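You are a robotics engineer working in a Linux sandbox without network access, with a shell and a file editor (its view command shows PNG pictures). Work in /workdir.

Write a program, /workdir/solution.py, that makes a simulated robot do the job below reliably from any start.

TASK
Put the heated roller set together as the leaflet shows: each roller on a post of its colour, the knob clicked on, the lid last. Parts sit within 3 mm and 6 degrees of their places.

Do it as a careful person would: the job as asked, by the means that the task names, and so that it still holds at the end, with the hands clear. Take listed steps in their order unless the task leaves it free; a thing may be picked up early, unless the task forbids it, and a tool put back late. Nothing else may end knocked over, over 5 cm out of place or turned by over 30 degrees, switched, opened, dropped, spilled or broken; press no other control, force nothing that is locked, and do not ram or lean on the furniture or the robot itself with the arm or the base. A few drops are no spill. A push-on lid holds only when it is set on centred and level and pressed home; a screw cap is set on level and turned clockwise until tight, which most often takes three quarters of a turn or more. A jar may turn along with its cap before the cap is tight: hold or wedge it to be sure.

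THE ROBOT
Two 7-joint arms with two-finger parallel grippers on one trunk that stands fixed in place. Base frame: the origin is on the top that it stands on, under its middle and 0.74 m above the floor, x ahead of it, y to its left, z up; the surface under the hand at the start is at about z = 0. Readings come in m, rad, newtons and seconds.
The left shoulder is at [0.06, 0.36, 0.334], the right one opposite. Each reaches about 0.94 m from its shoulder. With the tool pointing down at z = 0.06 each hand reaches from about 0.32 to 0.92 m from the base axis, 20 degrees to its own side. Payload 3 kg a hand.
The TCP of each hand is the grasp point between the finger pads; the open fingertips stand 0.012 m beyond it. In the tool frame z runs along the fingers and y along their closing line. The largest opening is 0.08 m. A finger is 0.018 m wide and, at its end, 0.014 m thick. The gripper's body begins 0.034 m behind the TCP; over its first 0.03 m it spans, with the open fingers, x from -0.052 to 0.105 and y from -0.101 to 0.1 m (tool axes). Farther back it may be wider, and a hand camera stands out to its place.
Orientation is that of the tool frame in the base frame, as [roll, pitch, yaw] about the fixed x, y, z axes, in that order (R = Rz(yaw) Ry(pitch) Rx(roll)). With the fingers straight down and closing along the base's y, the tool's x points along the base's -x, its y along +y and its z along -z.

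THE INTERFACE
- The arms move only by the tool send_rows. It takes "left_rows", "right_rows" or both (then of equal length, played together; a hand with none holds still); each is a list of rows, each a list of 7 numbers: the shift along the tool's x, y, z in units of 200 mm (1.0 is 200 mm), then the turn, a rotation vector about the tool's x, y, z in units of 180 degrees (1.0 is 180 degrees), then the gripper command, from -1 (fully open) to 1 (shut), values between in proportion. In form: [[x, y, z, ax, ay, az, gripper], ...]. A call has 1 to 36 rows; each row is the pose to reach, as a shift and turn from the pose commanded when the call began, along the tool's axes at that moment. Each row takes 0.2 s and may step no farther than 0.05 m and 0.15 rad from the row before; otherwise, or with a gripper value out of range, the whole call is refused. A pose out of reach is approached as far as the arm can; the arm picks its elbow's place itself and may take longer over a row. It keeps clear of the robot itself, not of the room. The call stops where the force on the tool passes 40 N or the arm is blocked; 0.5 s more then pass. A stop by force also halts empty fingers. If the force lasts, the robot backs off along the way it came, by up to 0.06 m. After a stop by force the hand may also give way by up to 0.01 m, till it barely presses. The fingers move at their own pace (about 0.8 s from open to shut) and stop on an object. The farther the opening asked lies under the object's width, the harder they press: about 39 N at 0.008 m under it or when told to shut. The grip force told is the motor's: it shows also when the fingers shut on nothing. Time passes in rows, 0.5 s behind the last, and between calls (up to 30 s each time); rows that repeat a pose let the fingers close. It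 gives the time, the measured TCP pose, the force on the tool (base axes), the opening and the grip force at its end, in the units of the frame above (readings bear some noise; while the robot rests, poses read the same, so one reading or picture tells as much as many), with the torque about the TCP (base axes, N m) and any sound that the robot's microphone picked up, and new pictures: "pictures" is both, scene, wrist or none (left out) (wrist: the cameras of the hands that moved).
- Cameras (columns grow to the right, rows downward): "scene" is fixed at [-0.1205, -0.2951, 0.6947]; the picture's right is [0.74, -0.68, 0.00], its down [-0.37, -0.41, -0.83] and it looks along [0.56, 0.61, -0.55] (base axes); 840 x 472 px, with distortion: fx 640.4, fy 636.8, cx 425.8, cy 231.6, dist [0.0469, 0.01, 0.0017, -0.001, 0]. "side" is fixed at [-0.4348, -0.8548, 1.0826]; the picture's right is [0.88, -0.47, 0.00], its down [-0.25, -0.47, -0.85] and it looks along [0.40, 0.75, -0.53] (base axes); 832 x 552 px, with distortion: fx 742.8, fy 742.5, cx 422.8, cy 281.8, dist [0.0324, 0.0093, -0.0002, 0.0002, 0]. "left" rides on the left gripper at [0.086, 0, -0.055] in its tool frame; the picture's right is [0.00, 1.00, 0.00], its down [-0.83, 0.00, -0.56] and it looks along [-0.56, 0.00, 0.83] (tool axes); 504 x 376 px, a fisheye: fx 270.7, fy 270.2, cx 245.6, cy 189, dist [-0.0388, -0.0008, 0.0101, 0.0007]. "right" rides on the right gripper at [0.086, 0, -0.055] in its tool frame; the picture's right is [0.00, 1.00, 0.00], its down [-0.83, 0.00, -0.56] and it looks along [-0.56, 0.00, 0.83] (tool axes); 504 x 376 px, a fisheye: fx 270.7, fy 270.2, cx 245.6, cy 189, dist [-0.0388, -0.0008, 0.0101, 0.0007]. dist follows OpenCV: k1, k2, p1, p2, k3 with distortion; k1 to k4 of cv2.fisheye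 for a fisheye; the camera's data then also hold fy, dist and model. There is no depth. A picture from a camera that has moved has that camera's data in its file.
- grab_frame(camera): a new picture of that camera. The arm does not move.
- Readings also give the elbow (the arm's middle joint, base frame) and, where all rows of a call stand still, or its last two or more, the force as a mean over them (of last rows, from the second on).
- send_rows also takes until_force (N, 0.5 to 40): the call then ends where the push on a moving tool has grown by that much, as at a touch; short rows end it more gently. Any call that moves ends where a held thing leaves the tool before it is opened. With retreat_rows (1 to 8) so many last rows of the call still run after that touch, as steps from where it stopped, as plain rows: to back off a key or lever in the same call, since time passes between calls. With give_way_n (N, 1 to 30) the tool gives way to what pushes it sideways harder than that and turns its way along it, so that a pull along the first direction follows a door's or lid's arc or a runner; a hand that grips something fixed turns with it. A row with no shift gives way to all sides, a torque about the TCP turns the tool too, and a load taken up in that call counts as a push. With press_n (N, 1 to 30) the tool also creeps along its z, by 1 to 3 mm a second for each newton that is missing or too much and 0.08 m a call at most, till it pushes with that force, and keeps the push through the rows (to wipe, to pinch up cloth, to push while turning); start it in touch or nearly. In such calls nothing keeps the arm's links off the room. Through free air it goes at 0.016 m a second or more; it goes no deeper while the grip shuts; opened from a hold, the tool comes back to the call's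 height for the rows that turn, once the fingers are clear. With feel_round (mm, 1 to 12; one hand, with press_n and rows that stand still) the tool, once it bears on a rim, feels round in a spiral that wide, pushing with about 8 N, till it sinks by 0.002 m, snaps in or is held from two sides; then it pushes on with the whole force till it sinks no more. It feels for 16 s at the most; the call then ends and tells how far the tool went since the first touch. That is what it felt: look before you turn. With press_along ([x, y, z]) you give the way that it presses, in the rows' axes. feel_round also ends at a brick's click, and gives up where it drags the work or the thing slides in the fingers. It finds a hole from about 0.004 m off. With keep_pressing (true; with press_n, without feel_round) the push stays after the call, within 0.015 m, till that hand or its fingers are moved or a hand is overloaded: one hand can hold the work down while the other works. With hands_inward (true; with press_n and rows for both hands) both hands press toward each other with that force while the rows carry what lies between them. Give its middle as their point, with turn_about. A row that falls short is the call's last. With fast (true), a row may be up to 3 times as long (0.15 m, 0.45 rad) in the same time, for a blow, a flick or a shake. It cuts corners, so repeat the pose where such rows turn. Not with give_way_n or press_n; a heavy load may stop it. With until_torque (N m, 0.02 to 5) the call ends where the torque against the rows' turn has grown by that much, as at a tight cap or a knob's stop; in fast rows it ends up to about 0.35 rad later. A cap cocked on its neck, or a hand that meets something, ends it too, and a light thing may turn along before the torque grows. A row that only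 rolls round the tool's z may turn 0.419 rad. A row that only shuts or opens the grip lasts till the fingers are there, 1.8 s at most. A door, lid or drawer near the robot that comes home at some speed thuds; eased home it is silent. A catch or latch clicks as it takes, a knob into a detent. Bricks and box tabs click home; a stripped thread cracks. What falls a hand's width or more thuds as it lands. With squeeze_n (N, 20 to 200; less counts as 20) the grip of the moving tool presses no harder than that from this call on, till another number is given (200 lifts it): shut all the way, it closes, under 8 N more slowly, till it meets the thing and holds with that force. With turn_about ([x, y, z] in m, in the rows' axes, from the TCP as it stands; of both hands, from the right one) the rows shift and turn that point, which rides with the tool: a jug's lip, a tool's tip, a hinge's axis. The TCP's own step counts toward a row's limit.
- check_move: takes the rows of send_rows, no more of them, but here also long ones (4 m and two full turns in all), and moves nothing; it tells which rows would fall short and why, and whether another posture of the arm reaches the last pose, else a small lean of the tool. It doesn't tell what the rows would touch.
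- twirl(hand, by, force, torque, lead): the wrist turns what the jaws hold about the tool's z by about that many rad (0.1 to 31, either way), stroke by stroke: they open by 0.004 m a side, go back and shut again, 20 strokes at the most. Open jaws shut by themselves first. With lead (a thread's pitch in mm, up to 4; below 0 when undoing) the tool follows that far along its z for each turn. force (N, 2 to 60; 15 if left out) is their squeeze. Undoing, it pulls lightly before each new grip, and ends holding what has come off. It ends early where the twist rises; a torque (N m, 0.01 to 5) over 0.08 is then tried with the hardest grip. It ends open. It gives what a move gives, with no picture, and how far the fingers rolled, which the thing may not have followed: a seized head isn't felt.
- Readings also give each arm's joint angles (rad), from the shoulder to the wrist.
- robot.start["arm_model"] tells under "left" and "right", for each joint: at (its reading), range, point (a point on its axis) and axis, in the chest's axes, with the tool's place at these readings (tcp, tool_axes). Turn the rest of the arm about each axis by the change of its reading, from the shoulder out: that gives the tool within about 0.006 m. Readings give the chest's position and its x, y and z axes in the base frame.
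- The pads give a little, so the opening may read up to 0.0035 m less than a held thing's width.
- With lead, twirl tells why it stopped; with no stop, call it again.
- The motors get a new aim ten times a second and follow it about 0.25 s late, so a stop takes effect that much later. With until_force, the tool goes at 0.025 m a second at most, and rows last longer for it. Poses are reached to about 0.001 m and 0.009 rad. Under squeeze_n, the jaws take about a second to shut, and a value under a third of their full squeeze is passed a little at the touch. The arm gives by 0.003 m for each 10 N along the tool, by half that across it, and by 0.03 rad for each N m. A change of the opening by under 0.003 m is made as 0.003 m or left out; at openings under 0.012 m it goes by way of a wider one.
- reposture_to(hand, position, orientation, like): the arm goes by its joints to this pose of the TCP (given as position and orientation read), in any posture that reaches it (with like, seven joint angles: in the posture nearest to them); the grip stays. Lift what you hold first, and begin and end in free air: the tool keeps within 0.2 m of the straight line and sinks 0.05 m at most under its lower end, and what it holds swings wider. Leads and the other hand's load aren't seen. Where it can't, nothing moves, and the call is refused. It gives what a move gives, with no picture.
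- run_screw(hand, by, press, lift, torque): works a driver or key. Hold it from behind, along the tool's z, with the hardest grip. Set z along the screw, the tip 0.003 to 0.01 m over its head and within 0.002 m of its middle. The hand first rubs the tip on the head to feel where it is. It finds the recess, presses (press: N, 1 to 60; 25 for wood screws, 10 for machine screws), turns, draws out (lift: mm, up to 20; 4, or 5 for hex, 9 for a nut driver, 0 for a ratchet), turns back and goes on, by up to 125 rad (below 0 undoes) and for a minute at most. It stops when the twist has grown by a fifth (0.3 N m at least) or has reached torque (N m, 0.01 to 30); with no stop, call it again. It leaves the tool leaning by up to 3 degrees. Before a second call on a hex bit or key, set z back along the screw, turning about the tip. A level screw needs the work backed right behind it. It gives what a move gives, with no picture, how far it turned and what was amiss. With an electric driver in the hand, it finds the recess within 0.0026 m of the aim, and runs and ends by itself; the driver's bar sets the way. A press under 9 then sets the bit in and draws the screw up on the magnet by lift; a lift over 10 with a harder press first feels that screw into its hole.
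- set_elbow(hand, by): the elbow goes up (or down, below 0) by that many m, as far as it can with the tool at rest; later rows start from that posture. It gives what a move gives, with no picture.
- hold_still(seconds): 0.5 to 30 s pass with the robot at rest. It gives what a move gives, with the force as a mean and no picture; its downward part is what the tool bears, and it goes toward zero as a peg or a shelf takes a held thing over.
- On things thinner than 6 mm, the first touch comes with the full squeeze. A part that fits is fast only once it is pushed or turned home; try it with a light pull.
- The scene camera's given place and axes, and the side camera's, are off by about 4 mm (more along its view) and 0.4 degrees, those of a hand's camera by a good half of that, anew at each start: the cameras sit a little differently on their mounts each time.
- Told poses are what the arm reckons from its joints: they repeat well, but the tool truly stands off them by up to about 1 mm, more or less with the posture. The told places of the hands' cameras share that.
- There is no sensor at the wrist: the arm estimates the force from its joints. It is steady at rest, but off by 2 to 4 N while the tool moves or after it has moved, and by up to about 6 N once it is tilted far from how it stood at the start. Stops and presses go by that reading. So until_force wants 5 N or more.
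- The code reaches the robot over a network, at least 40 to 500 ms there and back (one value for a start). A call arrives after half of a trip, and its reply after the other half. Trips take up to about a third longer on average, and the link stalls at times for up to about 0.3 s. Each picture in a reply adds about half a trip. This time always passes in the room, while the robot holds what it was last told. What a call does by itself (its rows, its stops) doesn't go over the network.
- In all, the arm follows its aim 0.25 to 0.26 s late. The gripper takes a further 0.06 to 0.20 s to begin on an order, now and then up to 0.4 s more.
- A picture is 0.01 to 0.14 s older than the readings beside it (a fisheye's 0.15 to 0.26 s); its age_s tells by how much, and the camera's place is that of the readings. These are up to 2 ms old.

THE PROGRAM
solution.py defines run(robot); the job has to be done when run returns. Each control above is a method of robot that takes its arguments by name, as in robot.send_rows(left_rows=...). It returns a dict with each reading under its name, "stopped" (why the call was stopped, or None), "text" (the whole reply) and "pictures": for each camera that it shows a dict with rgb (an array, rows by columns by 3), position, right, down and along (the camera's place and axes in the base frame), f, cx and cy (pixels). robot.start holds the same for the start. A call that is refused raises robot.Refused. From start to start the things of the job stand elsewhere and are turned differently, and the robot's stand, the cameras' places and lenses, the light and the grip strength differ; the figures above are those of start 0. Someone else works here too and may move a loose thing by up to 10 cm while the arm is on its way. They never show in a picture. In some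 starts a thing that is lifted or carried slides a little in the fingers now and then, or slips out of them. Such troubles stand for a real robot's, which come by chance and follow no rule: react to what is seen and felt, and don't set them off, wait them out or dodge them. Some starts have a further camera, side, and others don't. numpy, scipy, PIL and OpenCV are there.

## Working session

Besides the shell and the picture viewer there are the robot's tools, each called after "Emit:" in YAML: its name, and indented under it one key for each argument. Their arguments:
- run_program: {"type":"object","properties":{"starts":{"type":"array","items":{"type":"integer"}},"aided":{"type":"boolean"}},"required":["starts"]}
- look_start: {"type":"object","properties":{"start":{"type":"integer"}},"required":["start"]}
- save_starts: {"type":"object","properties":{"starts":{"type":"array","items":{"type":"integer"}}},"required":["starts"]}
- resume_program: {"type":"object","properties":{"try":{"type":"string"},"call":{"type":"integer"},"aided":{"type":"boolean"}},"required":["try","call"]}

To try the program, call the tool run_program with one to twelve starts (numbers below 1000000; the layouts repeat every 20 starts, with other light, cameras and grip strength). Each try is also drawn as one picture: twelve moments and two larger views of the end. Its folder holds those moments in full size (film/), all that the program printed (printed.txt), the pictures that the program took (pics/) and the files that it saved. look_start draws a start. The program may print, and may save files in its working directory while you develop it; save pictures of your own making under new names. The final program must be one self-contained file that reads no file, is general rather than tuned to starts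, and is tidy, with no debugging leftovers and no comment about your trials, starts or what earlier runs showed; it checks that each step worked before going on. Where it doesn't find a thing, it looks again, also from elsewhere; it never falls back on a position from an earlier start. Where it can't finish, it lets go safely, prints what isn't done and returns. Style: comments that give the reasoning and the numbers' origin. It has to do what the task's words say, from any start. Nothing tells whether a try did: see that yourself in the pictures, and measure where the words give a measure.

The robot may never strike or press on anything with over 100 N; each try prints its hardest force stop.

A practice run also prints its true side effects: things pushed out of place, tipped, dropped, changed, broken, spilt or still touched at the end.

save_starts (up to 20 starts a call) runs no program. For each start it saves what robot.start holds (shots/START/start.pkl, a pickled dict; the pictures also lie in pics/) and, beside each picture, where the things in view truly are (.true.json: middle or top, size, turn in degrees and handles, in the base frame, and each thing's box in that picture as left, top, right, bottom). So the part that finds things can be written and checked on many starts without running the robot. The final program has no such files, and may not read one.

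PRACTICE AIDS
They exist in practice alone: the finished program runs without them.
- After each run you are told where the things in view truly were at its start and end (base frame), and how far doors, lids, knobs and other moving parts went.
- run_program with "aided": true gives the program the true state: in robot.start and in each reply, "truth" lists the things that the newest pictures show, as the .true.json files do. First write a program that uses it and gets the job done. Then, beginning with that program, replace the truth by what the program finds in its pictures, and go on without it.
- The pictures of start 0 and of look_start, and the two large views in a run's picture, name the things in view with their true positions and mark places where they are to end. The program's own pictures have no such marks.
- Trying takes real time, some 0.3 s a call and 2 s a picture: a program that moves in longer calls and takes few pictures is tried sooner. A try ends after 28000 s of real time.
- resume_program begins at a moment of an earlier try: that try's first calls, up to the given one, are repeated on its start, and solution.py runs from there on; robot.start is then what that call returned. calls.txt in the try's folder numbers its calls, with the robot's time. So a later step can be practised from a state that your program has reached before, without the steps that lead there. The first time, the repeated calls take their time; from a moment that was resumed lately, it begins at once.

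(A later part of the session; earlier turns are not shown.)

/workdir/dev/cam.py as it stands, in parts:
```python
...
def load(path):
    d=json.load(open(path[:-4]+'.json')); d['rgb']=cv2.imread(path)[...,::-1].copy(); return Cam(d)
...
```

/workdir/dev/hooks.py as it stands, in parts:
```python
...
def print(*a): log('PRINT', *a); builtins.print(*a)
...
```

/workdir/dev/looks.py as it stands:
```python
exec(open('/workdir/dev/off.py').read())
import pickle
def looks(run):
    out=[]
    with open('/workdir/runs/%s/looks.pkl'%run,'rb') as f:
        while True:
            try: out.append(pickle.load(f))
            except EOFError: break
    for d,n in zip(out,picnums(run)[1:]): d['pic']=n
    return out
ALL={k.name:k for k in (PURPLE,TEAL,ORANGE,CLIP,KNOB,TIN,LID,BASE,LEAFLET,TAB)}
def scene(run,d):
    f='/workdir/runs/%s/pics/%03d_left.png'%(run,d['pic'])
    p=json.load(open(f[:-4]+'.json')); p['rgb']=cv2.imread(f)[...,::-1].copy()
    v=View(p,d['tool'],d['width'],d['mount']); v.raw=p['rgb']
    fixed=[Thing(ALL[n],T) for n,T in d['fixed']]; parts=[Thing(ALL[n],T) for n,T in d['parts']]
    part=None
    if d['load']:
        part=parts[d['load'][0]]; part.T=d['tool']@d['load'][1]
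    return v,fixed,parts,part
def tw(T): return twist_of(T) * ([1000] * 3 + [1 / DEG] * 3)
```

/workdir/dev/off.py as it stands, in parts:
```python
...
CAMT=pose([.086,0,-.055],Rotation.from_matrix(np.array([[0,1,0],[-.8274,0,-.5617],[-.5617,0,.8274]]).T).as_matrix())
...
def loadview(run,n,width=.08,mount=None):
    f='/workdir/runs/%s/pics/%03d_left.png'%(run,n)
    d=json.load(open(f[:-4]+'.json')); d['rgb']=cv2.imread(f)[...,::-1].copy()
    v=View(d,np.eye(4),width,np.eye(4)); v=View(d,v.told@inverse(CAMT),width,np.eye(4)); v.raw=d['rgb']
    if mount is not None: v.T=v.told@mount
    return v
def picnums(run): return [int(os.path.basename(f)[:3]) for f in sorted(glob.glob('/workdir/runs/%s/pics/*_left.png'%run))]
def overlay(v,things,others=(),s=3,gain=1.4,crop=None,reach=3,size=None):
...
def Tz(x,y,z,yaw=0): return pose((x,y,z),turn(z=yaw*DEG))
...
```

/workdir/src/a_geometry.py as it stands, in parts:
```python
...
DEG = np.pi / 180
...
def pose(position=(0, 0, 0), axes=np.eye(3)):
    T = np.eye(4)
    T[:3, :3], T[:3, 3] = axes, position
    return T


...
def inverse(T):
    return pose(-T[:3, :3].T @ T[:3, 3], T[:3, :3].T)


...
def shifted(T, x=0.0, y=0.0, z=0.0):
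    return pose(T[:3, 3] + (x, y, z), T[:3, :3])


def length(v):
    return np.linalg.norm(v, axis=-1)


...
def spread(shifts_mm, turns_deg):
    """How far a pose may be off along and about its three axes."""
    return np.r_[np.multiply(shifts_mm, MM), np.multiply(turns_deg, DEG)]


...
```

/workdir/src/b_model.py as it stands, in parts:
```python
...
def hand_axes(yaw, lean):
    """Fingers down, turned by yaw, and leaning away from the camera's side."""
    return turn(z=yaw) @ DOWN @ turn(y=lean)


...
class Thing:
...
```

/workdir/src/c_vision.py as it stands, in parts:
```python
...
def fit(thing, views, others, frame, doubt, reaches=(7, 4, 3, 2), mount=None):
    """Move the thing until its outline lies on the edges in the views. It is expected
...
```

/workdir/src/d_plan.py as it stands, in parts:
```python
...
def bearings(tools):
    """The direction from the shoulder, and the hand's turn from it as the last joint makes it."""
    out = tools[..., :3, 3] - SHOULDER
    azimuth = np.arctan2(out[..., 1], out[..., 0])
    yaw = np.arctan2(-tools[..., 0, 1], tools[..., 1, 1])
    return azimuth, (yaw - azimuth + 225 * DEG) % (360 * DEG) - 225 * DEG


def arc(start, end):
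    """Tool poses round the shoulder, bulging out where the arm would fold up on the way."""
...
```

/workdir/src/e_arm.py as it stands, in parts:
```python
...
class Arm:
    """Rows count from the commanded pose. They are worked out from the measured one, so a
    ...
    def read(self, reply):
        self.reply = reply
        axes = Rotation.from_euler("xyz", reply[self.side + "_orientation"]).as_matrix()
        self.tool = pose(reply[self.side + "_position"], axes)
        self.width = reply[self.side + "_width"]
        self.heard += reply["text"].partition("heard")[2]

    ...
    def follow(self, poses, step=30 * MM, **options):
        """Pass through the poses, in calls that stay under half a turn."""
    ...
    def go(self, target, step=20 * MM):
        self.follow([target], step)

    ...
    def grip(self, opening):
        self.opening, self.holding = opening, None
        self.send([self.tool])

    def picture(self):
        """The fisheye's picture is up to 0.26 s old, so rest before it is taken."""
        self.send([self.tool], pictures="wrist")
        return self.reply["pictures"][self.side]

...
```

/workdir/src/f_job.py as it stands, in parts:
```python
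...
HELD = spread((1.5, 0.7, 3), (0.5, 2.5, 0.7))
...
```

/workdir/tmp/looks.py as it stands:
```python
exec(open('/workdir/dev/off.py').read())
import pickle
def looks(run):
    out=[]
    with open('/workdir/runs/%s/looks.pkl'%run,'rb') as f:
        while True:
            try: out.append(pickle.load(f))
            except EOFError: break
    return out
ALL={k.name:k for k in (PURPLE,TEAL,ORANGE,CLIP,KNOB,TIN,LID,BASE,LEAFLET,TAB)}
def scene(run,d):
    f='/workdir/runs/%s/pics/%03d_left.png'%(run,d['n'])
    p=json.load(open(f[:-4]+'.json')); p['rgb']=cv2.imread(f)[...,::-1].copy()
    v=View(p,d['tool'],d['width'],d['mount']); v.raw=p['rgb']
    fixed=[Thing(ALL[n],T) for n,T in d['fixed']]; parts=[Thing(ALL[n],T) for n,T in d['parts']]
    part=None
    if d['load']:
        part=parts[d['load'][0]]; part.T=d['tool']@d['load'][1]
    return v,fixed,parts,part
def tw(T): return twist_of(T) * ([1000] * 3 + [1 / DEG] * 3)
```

View /workdir/tmp/o.png

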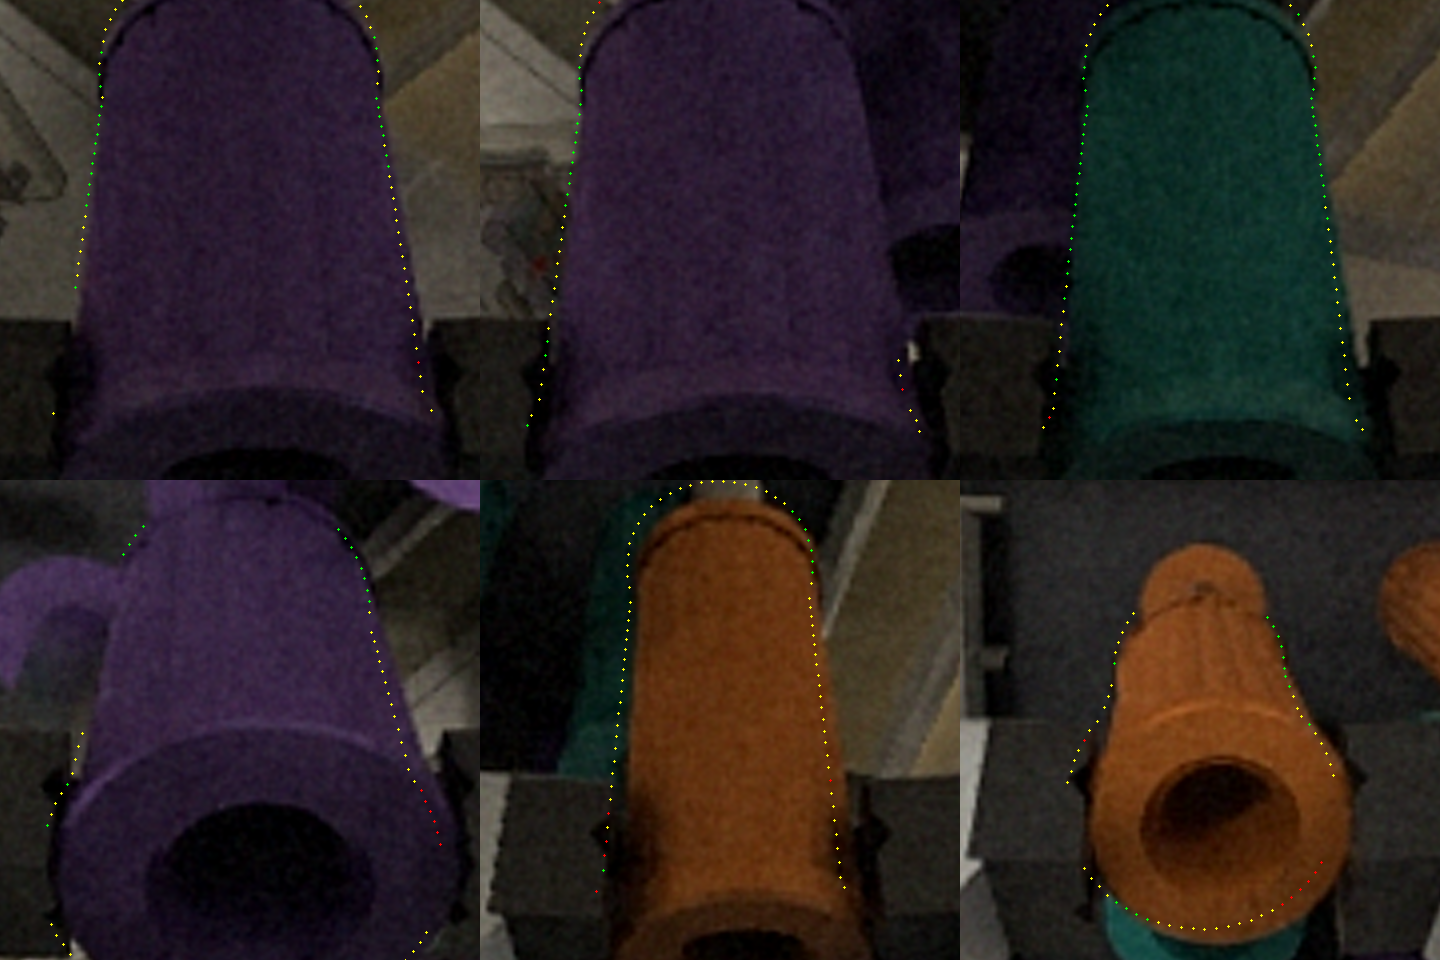

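```bash
cd /workdir; cat src/a_geometry.py src/b_model.py src/e_arm.py > solution.py; cat >> solution.py <<'E'

def run(robot):
    arm = Arm(robot, "left"); arm.opening = 0.045
    arm.picture()
    arm.grip(0); arm.picture()
    arm.go(shifted(arm.tool, z=0.01)); arm.picture()
    arm.go(shifted(arm.tool, z=0.09)); arm.picture()
    T = arm.tool
    arm.follow(arc(T, pose((0.465, 0.589, 0.17), hand_axes(45*DEG, 0)))); arm.picture()
    arm.follow(arc(arm.tool, T)); arm.picture()
E
sed -n '/^def wrist_of/,/^def flight/p' src/d_plan.py | head -n -1 >> solution.py; sed -n '/^def line/,/^def grip_costs/p' src/d_plan.py | head -n -1 >> solution.py; python3 -m py_compile solution.py
```

```text
(no output)
```

Emit:
resume_program:
  try: "014_start31"
  call: 58

```text
start 31: the program ran to its end; ended at 163 s after 11 calls; force stops 0; side effects: rs large3 is still touched; picture: runs/015_start31/film.png
truly, at the start (base frame, m): large heated roller middle [0.225, 0.182, 0.043], turned -90.0 degrees; large heated roller middle [0.297, 0.251, 0.043], turned -90.0 degrees; large heated roller middle [0.441, 0.32, 0.043], turned -90.0 degrees; large heated roller middle [0.441, 0.182, 0.043], turned -90.0 degrees; medium heated roller middle [0.225, 0.32, 0.043], turned -90.0 degrees; medium heated roller middle [0.297, 0.182, 0.043], turned -90.0 degrees; medium heated roller middle [0.369, 0.251, 0.043], turned -90.0 degrees; medium heated roller middle [0.441, 0.251, 0.043], turned -90.0 degrees; small heated roller middle [0.225, 0.251, 0.043], turned -90.0 degrees; small heated roller middle [0.297, 0.32, 0.043], turned -90.0 degrees; small heated roller middle [0.369, 0.32, 0.043], turned -90.0 degrees; small heated roller middle [0.369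, 0.182, 0.043], turned -90.0 degrees; claw clip middle [0.24, 0.59, 0.035], turned -90.0 degrees; claw clip middle [0.24, 0.53, 0.035], turned -90.0 degrees; claw clip middle [0.24, 0.47, 0.035], turned -90.0 degrees; claw clip middle [0.24, 0.41, 0.035], turned -90.0 degrees
truly, at the end (base frame, m): large heated roller middle [0.225, 0.182, 0.043], turned -90.0 degrees; large heated roller middle [0.297, 0.251, 0.043], turned -90.0 degrees; large heated roller middle [0.442, 0.321, 0.143], turned -90.0 degrees; large heated roller middle [0.441, 0.182, 0.043], turned -90.0 degrees; medium heated roller middle [0.225, 0.32, 0.043], turned -90.0 degrees; medium heated roller middle [0.297, 0.182, 0.043], turned -90.0 degrees; medium heated roller middle [0.369, 0.251, 0.043], turned -90.0 degrees; medium heated roller middle [0.441, 0.251, 0.043], turned -90.0 degrees; small heated roller middle [0.225, 0.251, 0.043], turned -90.0 degrees; small heated roller middle [0.297, 0.32, 0.043], turned -90.0 degrees; small heated roller middle [0.369, 0.32, 0.043], turned -90.0 degrees; small heated roller middle [0.369, 0.182, 0.043], turned -90.0 degrees; claw clip middle [0.24, 0.59, 0.035], turned -90.0 degrees; claw clip middle [0.24, 0.53, 0.035], turned -90.0 degrees; claw clip middle [0.24, 0.47, 0.035], turned -90.0 degrees; claw clip middle [0.24, 0.41, 0.035], turned -90.0 degrees
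```

```bash
cd /workdir; ls runs/015_start31/pics | tr '\n' ' ' | tail -c 400; cat > tmp/t2.py <<'E'
exec(open('/workdir/dev/looks.py').read())
run='015_start31'
N=picnums(run)[-6:]
ims=[]
for n in N:
    v=loadview(run,n)
    im=np.clip(v.raw[...,::-1].astype(float)*2.2,0,255).astype(np.uint8)[100:300,165:335]
    im=cv2.resize(im,None,fx=3,fy=3,interpolation=cv2.INTER_CUBIC)
    for y in range(0,600,60): im[y,::4]=(0,255,0)
    ims.append(im)
cv2.imwrite('tmp/o.png',np.vstack([np.hstack(ims[:3]),np.hstack(ims[3:])]))
E
python3 tmp/t2.py
```

```text
078_left.json 078_left.png 080_left.json 080_left.png 082_left.json 082_left.png 085_left.json 085_left.png 087_left.json 087_left.png 090_left.json 090_left.png 
```

View /workdir/tmp/o.png

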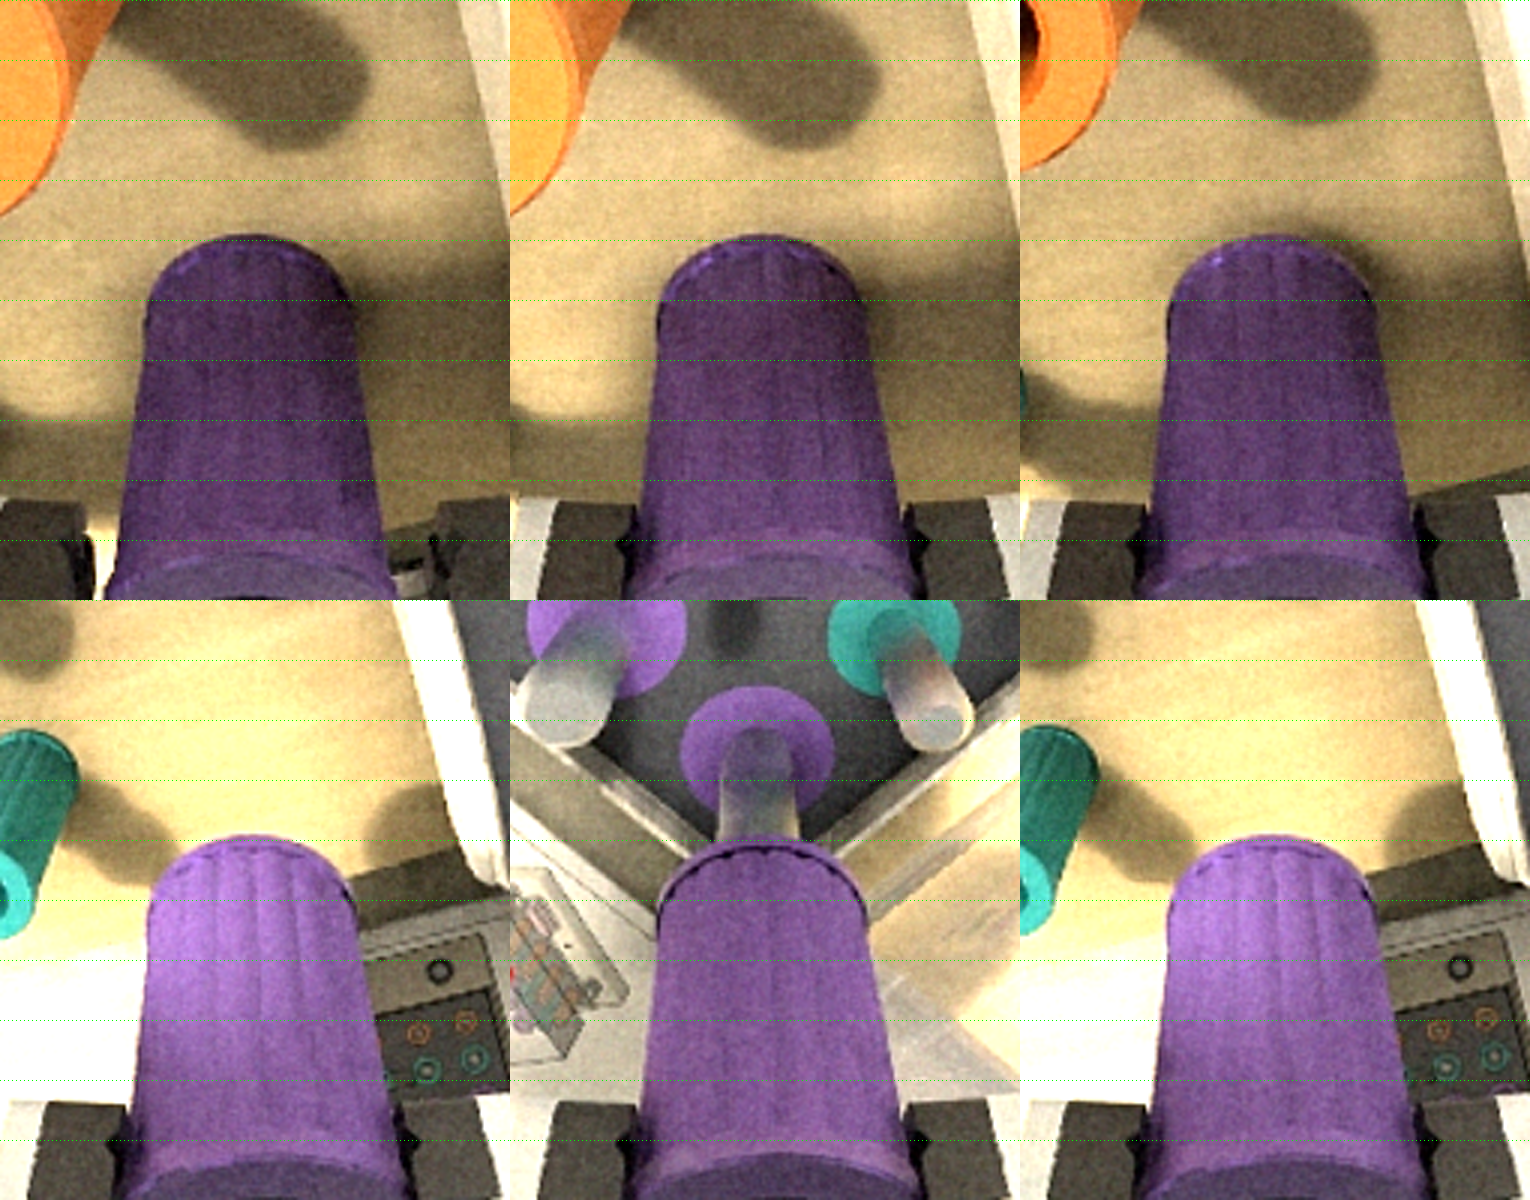

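```bash
cd /workdir; grep BASE runs/014_start31/log.txt; cat > tmp/t3.py <<'E'
exec(open('/workdir/dev/looks.py').read())
L=looks('014_start31')
d=[x for x in L if x['stage']=='pick'][0]
v0,fixed,parts,_=scene('014_start31',d)
mount=d['mount']
N=picnums('015_start31')[-6:]
v1=loadview('015_start31',N[0],.045,mount)
print(tw(v1.tool), tw(v0.tool), tw(inverse(v0.tool)@v0.told), tw(CAMT))
part=min(parts,key=lambda p:length(p.centre-(.441,.32,.04)))
part.T=Tz(.4412,.3212,.0134)
oth=[t for t in fixed+parts if t is not part]
ims=[overlay(v,[part],oth,s=5,crop=part.centre,size=380,gain=2) for v in (v0,v1)]
cv2.imwrite('tmp/o.png',np.hstack(ims))
for v in (v0,v1):
    q=Thing(part.kind,part.T); r=fit(q,[v],oth,pose(q.centre),spread((3,3,3),(.01,3,.01))); print(r,tw(q.T))
    q=Thing(part.kind,part.T); r=fit(q,[v],oth,pose(q.centre),spread((3,3,.1),(.01,.01,.01))); print(r,tw(q.T))
E
python3 tmp/t3.py
```

```text
BASE [400.5 496.5  53.6  -0.   -0.1  -0. ] mount [-1.7  0.1  1.4  0.3 -0.2  0. ]
[441.23 323.07  70.31  30.48 177.07  -0.2 ] [441.4  320.8  104.8   28.3  177.29  -0.53] [ 86.12   1.05 -55.08 -26.8  -26.74  87.12] [ 86.     0.   -55.   -26.77 -26.77  87.08]
(np.float64(0.9826086956521739), 115) [441.1  321.39  13.41  -0.     0.04   0.  ]
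(np.float64(0.9826086956521739), 115) [441.13 321.4   13.4   -0.     0.     0.  ]
(np.float64(0.6620689655172414), 145) [441.09 322.05  14.2   -0.    -1.1    0.  ]
(np.float64(0.6575342465753424), 146) [441.18 321.72  13.41  -0.    -0.     0.  ]
```

View /workdir/tmp/o.png

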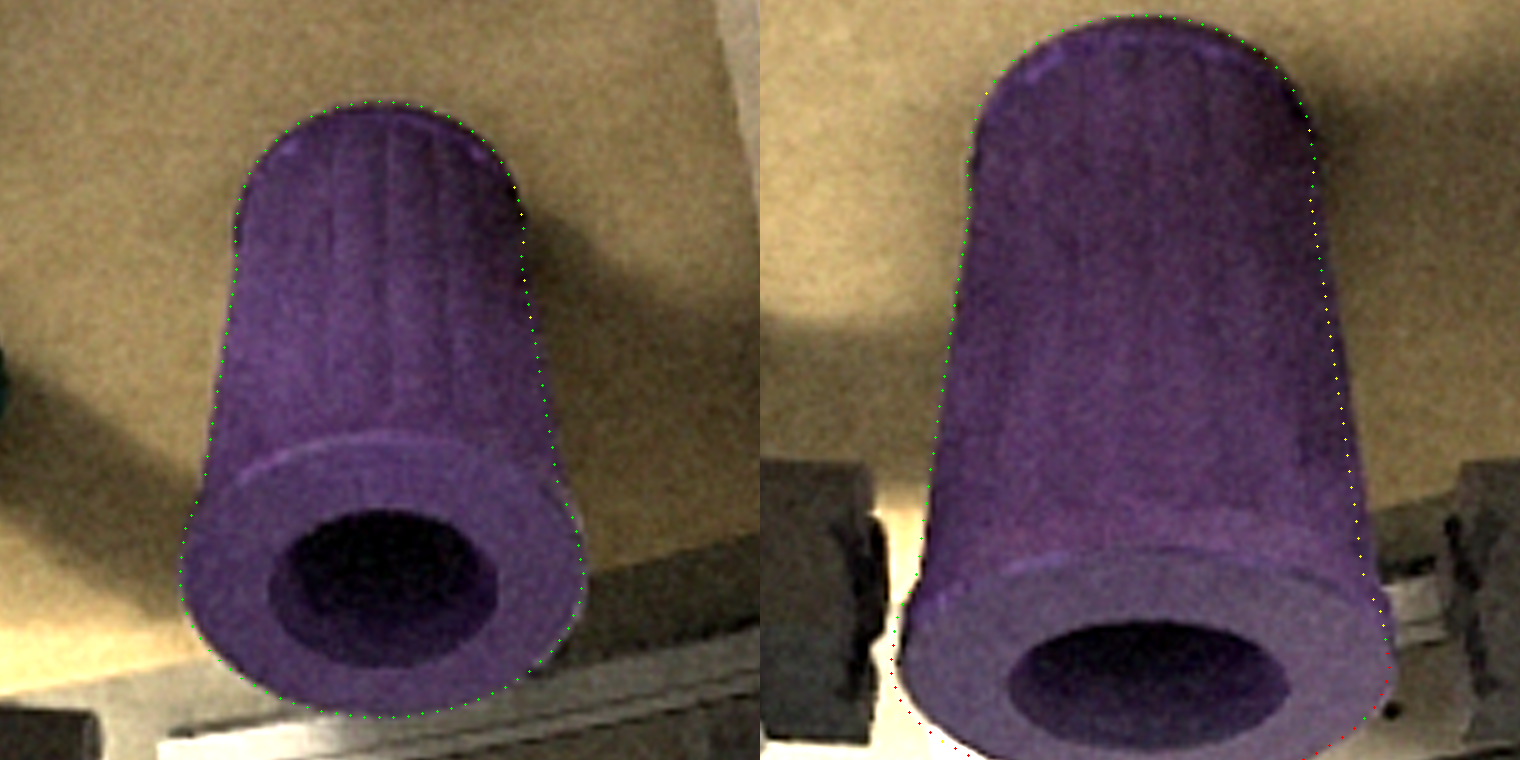

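```bash
cd /workdir; cat > tmp/t3.py <<'E'
exec(open('/workdir/dev/looks.py').read())
L=looks('014_start31')
d=[x for x in L if x['stage']=='aim_at'][0]
v0,fixed,parts,part=scene('014_start31',d)
mount=d['mount']
print('load',tw(d['load'][1]), d['load'][1][:3,2])
N=picnums('015_start31')[-6:]
oth=[t for t in fixed+parts if t is not part]
ims=[overlay(v0,[part],oth,s=5,crop=part.centre,size=380,gain=2)]
cam=inverse(v0.tool)@v0.told
for n in (N[1],N[4]):
    v=loadview('015_start31',n,.034,mount); v.tool=v.told@inverse(cam); v.fingers=[(s,v.tool) for s,_ in v.fingers]
    q=Thing(part.kind,v.tool@d['load'][1])
    ims.append(overlay(v,[q],[],s=5,crop=q.centre,size=380,gain=2))
    T0=q.T; r=fit(q,[v],[],v.tool,HELD); print(r,tw(inverse(v.tool)@q.T@inverse(T0)@v.tool))
cv2.imwrite('tmp/o.png',np.hstack(ims)[:, :, :])
E
python3 tmp/t3.py
```

```text
load [  -0.1     0.     56.87  -23.49 -178.4     0.01] [-0.  0. -1.]
(np.float64(0.6782608695652174), 115) [ 1.02  0.38  3.68  0.41 -5.53  0.02]
(np.float64(0.8083333333333333), 120) [ 1.09  0.59 -0.87  0.17 -2.85  0.03]
```

View /workdir/tmp/o.png

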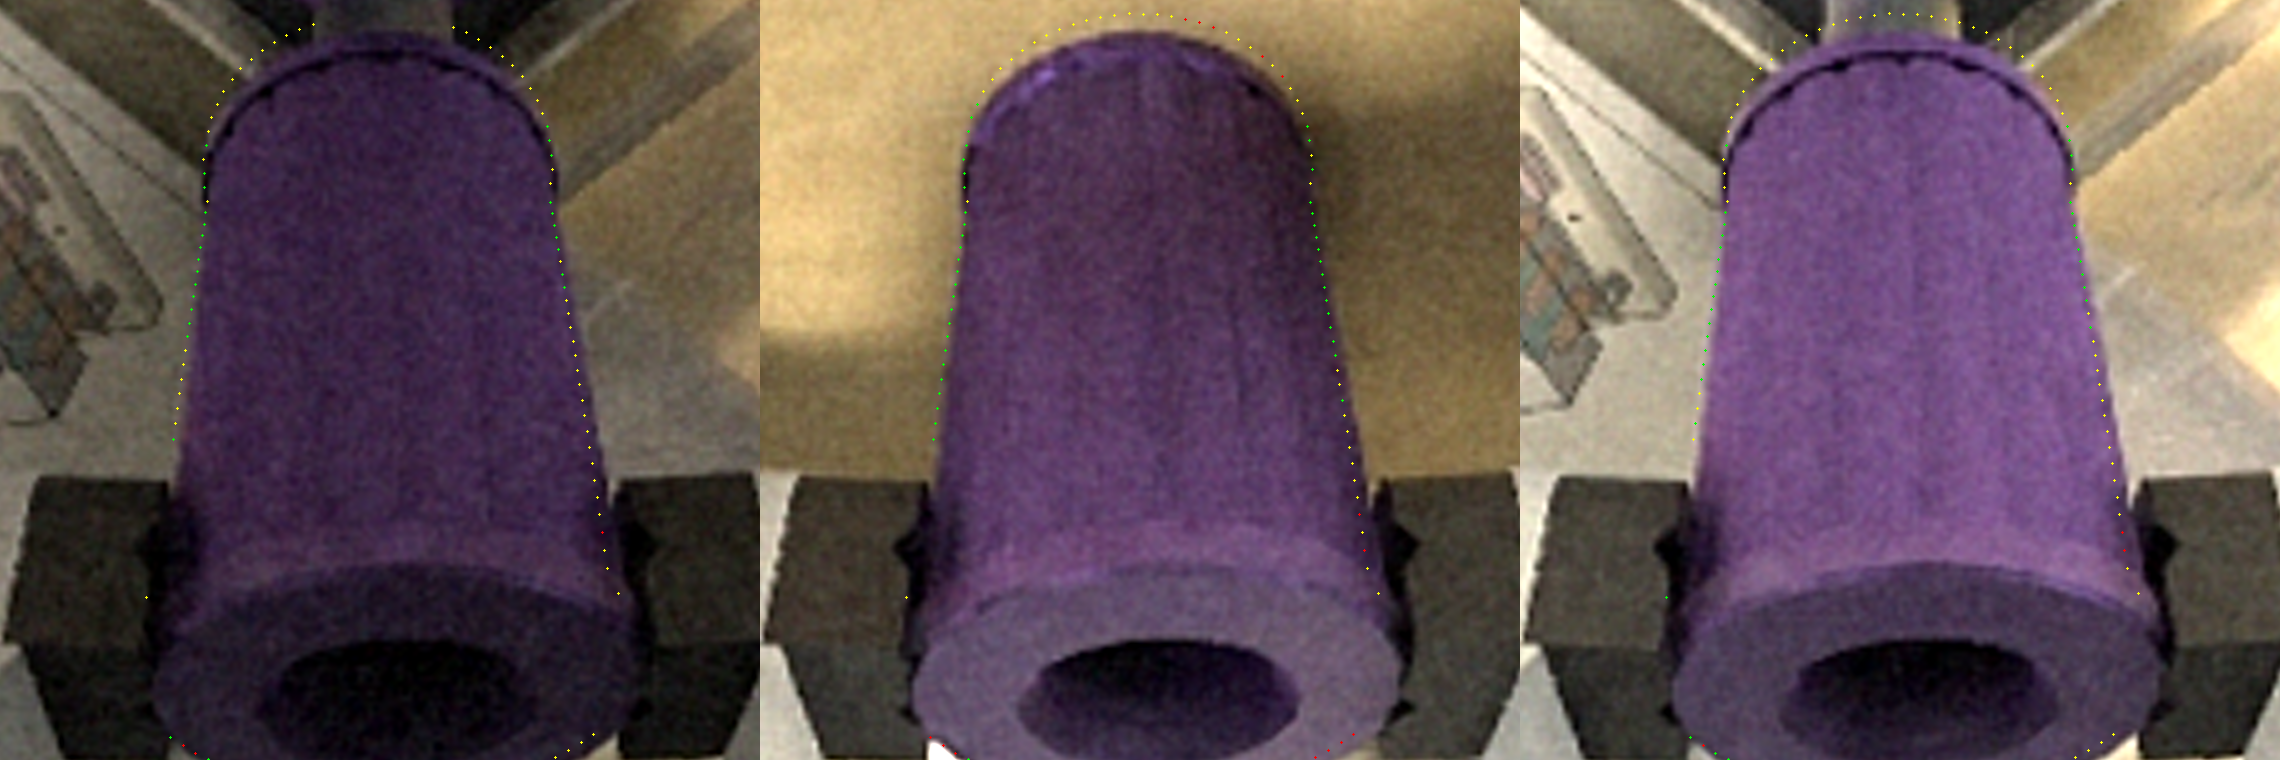

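```bash
cd /workdir; cat > tmp/t3.py <<'E'
exec(open('/workdir/dev/looks.py').read())
L=looks('014_start31')
for d in L[10:30]:
    v=scene('014_start31',d)[0]
    print(d['stage'],d['n'],tw(inverse(d['tool'])@d['T']),tw(inverse(d['tool'])@v.told)[:3])
E
python3 tmp/t3.py; cat runs/014_start31/pics/082_left.json; cat runs/014_start31/pics/000_left.json
```

```text
survey 35 [ 87.03   0.65 -54.71 -26.92 -26.73  87.17] [ 87.03   0.65 -54.71]
survey 39 [ 84.41  -0.17 -55.7  -26.79 -26.87  87.1 ] [ 84.41  -0.17 -55.7 ]
survey 42 [ 84.43   0.57 -55.14 -26.87 -26.87  87.1 ] [ 84.43   0.57 -55.14]
survey 46 [ 87.01  -0.97 -54.81 -26.67 -26.78  87.12] [ 87.01  -0.97 -54.81]
survey 49 [ 86.91   0.1  -54.98 -26.75 -26.77  87.1 ] [ 86.91   0.1  -54.98]
survey 52 [ 86.92   1.21 -54.96 -26.87 -26.69  87.19] [ 86.92   1.21 -54.96]
pick 56 [ 86.12   1.05 -55.08 -26.8  -26.74  87.12] [ 86.12   1.05 -55.08]
aim_at 63 [ 84.72   0.81 -55.03 -26.87 -26.88  87.12] [ 84.72   0.81 -55.03]
aim_at 85 [ 84.83   0.76 -54.9  -26.88 -26.84  87.14] [ 84.83   0.76 -54.9 ]
carry_out 99 [ 84.74   0.69 -55.13 -26.9  -26.86  87.09] [ 84.74   0.69 -55.13]
pick 103 [ 86.16   0.98 -54.98 -26.82 -26.65  87.18] [ 86.16   0.98 -54.98]
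aim_at 110 [ 84.67   0.96 -55.17 -26.91 -26.83  87.13] [ 84.67   0.96 -55.17]
carry_out 116 [ 84.67   0.88 -55.03 -26.87 -26.83  87.16] [ 84.67   0.88 -55.03]
pick 120 [ 86.24   1.02 -54.91 -26.92 -26.69  87.16] [ 86.24   1.02 -54.91]
aim_at 127 [ 86.6    1.23 -54.57 -26.81 -26.76  87.15] [ 86.6    1.23 -54.57]
carry_out 132 [ 86.41   0.92 -54.74 -26.88 -26.69  87.14] [ 86.41   0.92 -54.74]
pick 136 [ 86.8    0.93 -54.53 -26.79 -26.67  87.16] [ 86.8    0.93 -54.53]
aim_at 143 [ 86.6    0.9  -54.48 -26.77 -26.69  87.12] [ 86.6    0.9  -54.48]
carry_out 148 [ 86.7    0.65 -54.68 -26.83 -26.72  87.11] [ 86.7    0.65 -54.68]
pick 152 [ 86.1    1.15 -54.91 -26.88 -26.73  87.19] [ 86.1    1.15 -54.91]
{"position": [0.4042, 0.5296, 0.2212], "right": [-0.7051, 0.7091, -0.0053], "down": [0.5816, 0.5826, 0.5677], "along": [0.4057, 0.3972, -0.8232], "f": 270.7, "cx": 245.6, "cy": 189.0, "fy": 270.2, "dist": [-0.0388, -0.0008, 0.0101, 0.0007], "model": "fisheye", "age_s": 0.237}{"position": [0.2686, 0.474, 0.3961], "right": [0.0008, 1.0, 0.0014], "down": [0.8265, -0.0015, 0.563], "along": [0.563, 0.0006, -0.8265], "f": 270.7, "cx": 245.6, "cy": 189.0, "fy": 270.2, "dist": [-0.0388, -0.0008, 0.0101, 0.0007], "model": "fisheye", "age_s": 0.224}
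```

```bash
cd /workdir; cat > tmp/t3.py <<'E'
exec(open('/workdir/dev/looks.py').read())
L=looks('014_start31')
for d in L[::3]:
    n=d['tool']@CAMT
    print(d['stage'][:6],d['n'],'pos',(d['tool'][:3,3]*1000).round(),'yaw %.0f'%(sum(bearings(d['tool']))/DEG),'dW',(d['T'][:3,3]-n[:3,3])*1000, 'rotW',Rotation.from_matrix(d['T'][:3,:3]@n[:3,:3].T).as_rotvec()/DEG)
E
python3 tmp/t3.py
```

```text
find_b 4 pos [285. 628. 260.] yaw 50 dW [ 0.15  1.39 -0.15] rotW [ 0.09 -0.09  0.04]
find_b 13 pos [329. 135. 260.] yaw -40 dW [-0.14  1.25 -0.25] rotW [-0.02 -0.1  -0.02]
find_b 22 pos [421. 549. 185.] yaw 90 dW [-0.22  1.44 -0.01] rotW [ 0.13 -0.1  -0.05]
survey 32 pos [485. 247. 240.] yaw -15 dW [ 0.68  1.28 -0.01] rotW [ 0.05 -0.07 -0.04]
survey 42 pos [355. 154. 220.] yaw 55 dW [ 0.44  1.62 -0.13] rotW [ 0.11 -0.07 -0.04]
survey 52 pos [336. 591. 221.] yaw -50 dW [0.34 1.48 0.12] rotW [ 0.08 -0.1  -0.09]
aim_at 85 pos [467. 590. 166.] yaw 45 dW [ 0.28  1.37 -0.14] rotW [ 0.11 -0.05 -0.07]
aim_at 110 pos [466. 542. 166.] yaw 45 dW [0.26 1.62 0.17] rotW [ 0.14 -0.04 -0.05]
aim_at 127 pos [467. 494. 167.] yaw -45 dW [ 0.36  1.37 -0.19] rotW [ 0.01 -0.03 -0.08]
aim_at 143 pos [466. 446. 166.] yaw -60 dW [ 0.41  1.11 -0.22] rotW [ 0.06 -0.01 -0.04]
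aim_at 159 pos [422. 589. 167.] yaw 30 dW [0.35 1.38 0.1 ] rotW [ 0.07 -0.15 -0.  ]
survey 174 pos [389. 480. 259.] yaw 20 dW [ 0.34  1.37 -0.22] rotW [ 0.03 -0.08 -0.01]
pick 184 pos [370. 252. 106.] yaw -37 dW [0.46 1.1  0.04] rotW [ 0.   -0.09 -0.01]
pick 200 pos [298. 183. 104.] yaw -44 dW [0.32 0.71 0.17] rotW [ 0.11 -0.1   0.01]
pick 216 pos [229. 318. 106.] yaw -42 dW [-0.13  1.45 -0.16] rotW [ 0.05  0.01 -0.08]
pick 233 pos [406.  27. 101.] yaw -60 dW [0.18 1.28 0.2 ] rotW [ 0.07 -0.08 -0.1 ]
pick 250 pos [370. 183. 105.] yaw -45 dW [ 0.28  1.24 -0.06] rotW [ 0.03 -0.06 -0.06]
pick 266 pos [370. 322. 105.] yaw -19 dW [ 0.35  1.23 -0.18] rotW [ 0.09 -0.05 -0.08]
pick 282 pos [299. 320. 104.] yaw -11 dW [0.32 1.45 0.13] rotW [ 0.11 -0.1  -0.09]
pick 298 pos [229. 249. 107.] yaw -45 dW [ 0.26  1.15 -0.13] rotW [ 0.06 -0.   -0.06]
pick 314 pos [240. 594. 104.] yaw 91 dW [0.38 1.84 0.24] rotW [ 0.07 -0.02 -0.08]
pick 330 pos [240. 534. 105.] yaw 91 dW [-0.13  1.6  -0.06] rotW [ 0.07  0.01 -0.13]
pick 347 pos [399. 236. 102.] yaw -31 dW [0.15 1.08 0.01] rotW [ 0.07 -0.11 -0.05]
pick 368 pos [241. 474. 105.] yaw 92 dW [ 0.05  1.6  -0.25] rotW [ 0.11 -0.07 -0.02]
pick 385 pos [398. 236. 103.] yaw -30 dW [ 0.31  1.36 -0.2 ] rotW [ 0.1  -0.06 -0.03]
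pick 402 pos [240. 418. 110.] yaw 92 dW [-0.07  1.03  0.  ] rotW [ 0.2  -0.04 -0.04]
pick 419 pos [399. 236. 102.] yaw -30 dW [0.28 1.2  0.07] rotW [ 0.09 -0.02  0.02]
pick 435 pos [218. 766. 103.] yaw -1 dW [0.77 1.19 0.16] rotW [ 0.09 -0.08  0.01]
pick 453 pos [220. 682. 103.] yaw 2 dW [0.64 1.11 0.15] rotW [ 0.08 -0.09 -0.05]
pick 471 pos [449.  76. 103.] yaw -60 dW [0.17 1.25 0.1 ] rotW [ 0.03 -0.02  0.  ]
survey 488 pos [285. 628. 260.] yaw 50 dW [ 0.04  1.43 -0.15] rotW [ 0.11 -0.06 -0.06]
survey 497 pos [328. 135. 261.] yaw -40 dW [0.23 1.1  0.3 ] rotW [ 0.06 -0.04 -0.09]
carry_ 515 pos [424. 495. 180.] yaw 90 dW [ 0.14  1.45 -0.04] rotW [ 0.15 -0.   -0.09]
```

```bash
cd /workdir; ls shots | tr '\n' ' '; cat > tmp/t3.py <<'E'
exec(open('/workdir/dev/looks.py').read())
for s in sorted(os.listdir('shots'),key=int)[:14]:
    d=pickle.load(open('shots/%s/start.pkl'%s,'rb'))
    out=[]
    for side in ('left','right'):
        tool=pose(d[side+'_position'],Rotation.from_euler('xyz',d[side+'_orientation']).as_matrix())
        p=d['pictures'][side]; T=pose(p['position'],Rotation.from_matrix(np.array([p[n] for n in ('right','down','along')]).T).as_matrix())
        n=tool@CAMT
        out+=[side,(T[:3,3]-n[:3,3])*1000,Rotation.from_matrix(T[:3,:3]@n[:3,:3].T).as_rotvec()/DEG]
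    print(s,*out,d['chest position'],np.array(d['chest axes'])[0])
print(d.keys())
E
python3 tmp/t3.py
```

```text
0 1 10 11 12 13 14 15 16 17 18 19 2 3 4 5 6 7 8 9 0 left [-0.1   0.81 -0.2 ] [0.02 0.   0.06] right [ 0.9  -0.66  0.4 ] [ 0.04 -0.01  0.07] [0.0001, 0.0001, 0.334] [ 1. -0.  0.]
1 left [ 1.3   0.42 -0.1 ] [ 0.04 -0.05  0.03] right [ 0.1  -0.62  0.6 ] [-0.05 -0.07  0.03] [-0.0, 0.0001, 0.3341] [ 1. -0.  0.]
2 left [1.   0.74 0.  ] [-0.09 -0.05  0.07] right [ 0.2  -0.62  0.5 ] [-0.09 -0.07  0.05] [-0.0003, 0.0002, 0.3339] [ 1. -0.  0.]
3 left [ 0.3   1.29 -0.3 ] [-0.03 -0.02 -0.02] right [ 0.9  -0.41  0.7 ] [-0.06 -0.04  0.  ] [-0.0001, -0.0, 0.3342] [ 1. -0.  0.]
4 left [-0.39  0.95 -0.03] [0.04 0.01 0.06] right [ 0.89 -0.24  0.43] [ 0.04 -0.03  0.06] [-0.0, 0.0001, 0.334] [1. 0. 0.]
5 left [ 1.1 -0.2  0. ] [-0.03 -0.09  0.03] right [-0.3  -0.11  0.8 ] [-0.06 -0.05 -0.  ] [0.0001, 0.0, 0.3341] [ 1. -0.  0.]
6 left [-1.   -0.44  0.  ] [ 0.04 -0.02  0.06] right [1.2  0.33 0.9 ] [0.07 0.02 0.08] [-0.0001, -0.0002, 0.3338] [ 1. -0.  0.]
7 left [-0.   -1.13  0.4 ] [-0.13 -0.   -0.03] right [-0.1   0.78  0.6 ] [-0.06  0.   -0.01] [0.0001, 0.0001, 0.334] [1. 0. 0.]
8 left [ 0.4  -1.25 -0.1 ] [-0.02  0.   -0.04] right [0.1  0.92 1.2 ] [-0.01 -0.01 -0.05] [0.0, 0.0, 0.3342] [ 1. -0.  0.]
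9 left [ 0.06  0.98 -0.34] [ 0.11 -0.02 -0.08] right [ 1.01 -0.47  0.37] [ 0.14 -0.03  0.02] [-0.0, -0.0001, 0.3338] [1. 0. 0.]
10 left [0.5  1.29 0.  ] [-0.02  0.   -0.01] right [ 0.6  -0.53  1.1 ] [-0.04  0.03 -0.03] [-0.0002, -0.0, 0.3341] [ 1. -0.  0.]
11 left [ 1.41  0.53 -0.13] [ 0.06  0.11 -0.03] right [ 0.2  -0.87  0.7 ] [ 0.04  0.06 -0.  ] [-0.0, -0.0001, 0.3339] [1. 0. 0.]
12 left [-0.31 -0.28 -0.27] [ 0.01 -0.02 -0.04] right [1.   0.23 0.6 ] [ 0.06 -0.   -0.  ] [-0.0, 0.0001, 0.334] [1. 0. 0.]
13 left [ 0.9  -0.39 -0.1 ] [ 0.07 -0.03 -0.01] right [-0.2   0.12  0.5 ] [ 0.05 -0.12  0.  ] [-0.0, -0.0, 0.3339] [1. 0. 0.]
dict_keys(['stopped', 'text', 'clock', 'left_position', 'left_orientation', 'left_contact_force', 'left_ft_torque', 'left_width', 'left_grasp_force', 'left_joint angles', 'left_elbow', 'right_position', 'right_orientation', 'right_contact_force', 'right_ft_torque', 'right_width', 'right_grasp_force', 'right_joint angles', 'right_elbow', 'chest position', 'chest axes', 'pictures', 'arm_model'])
```

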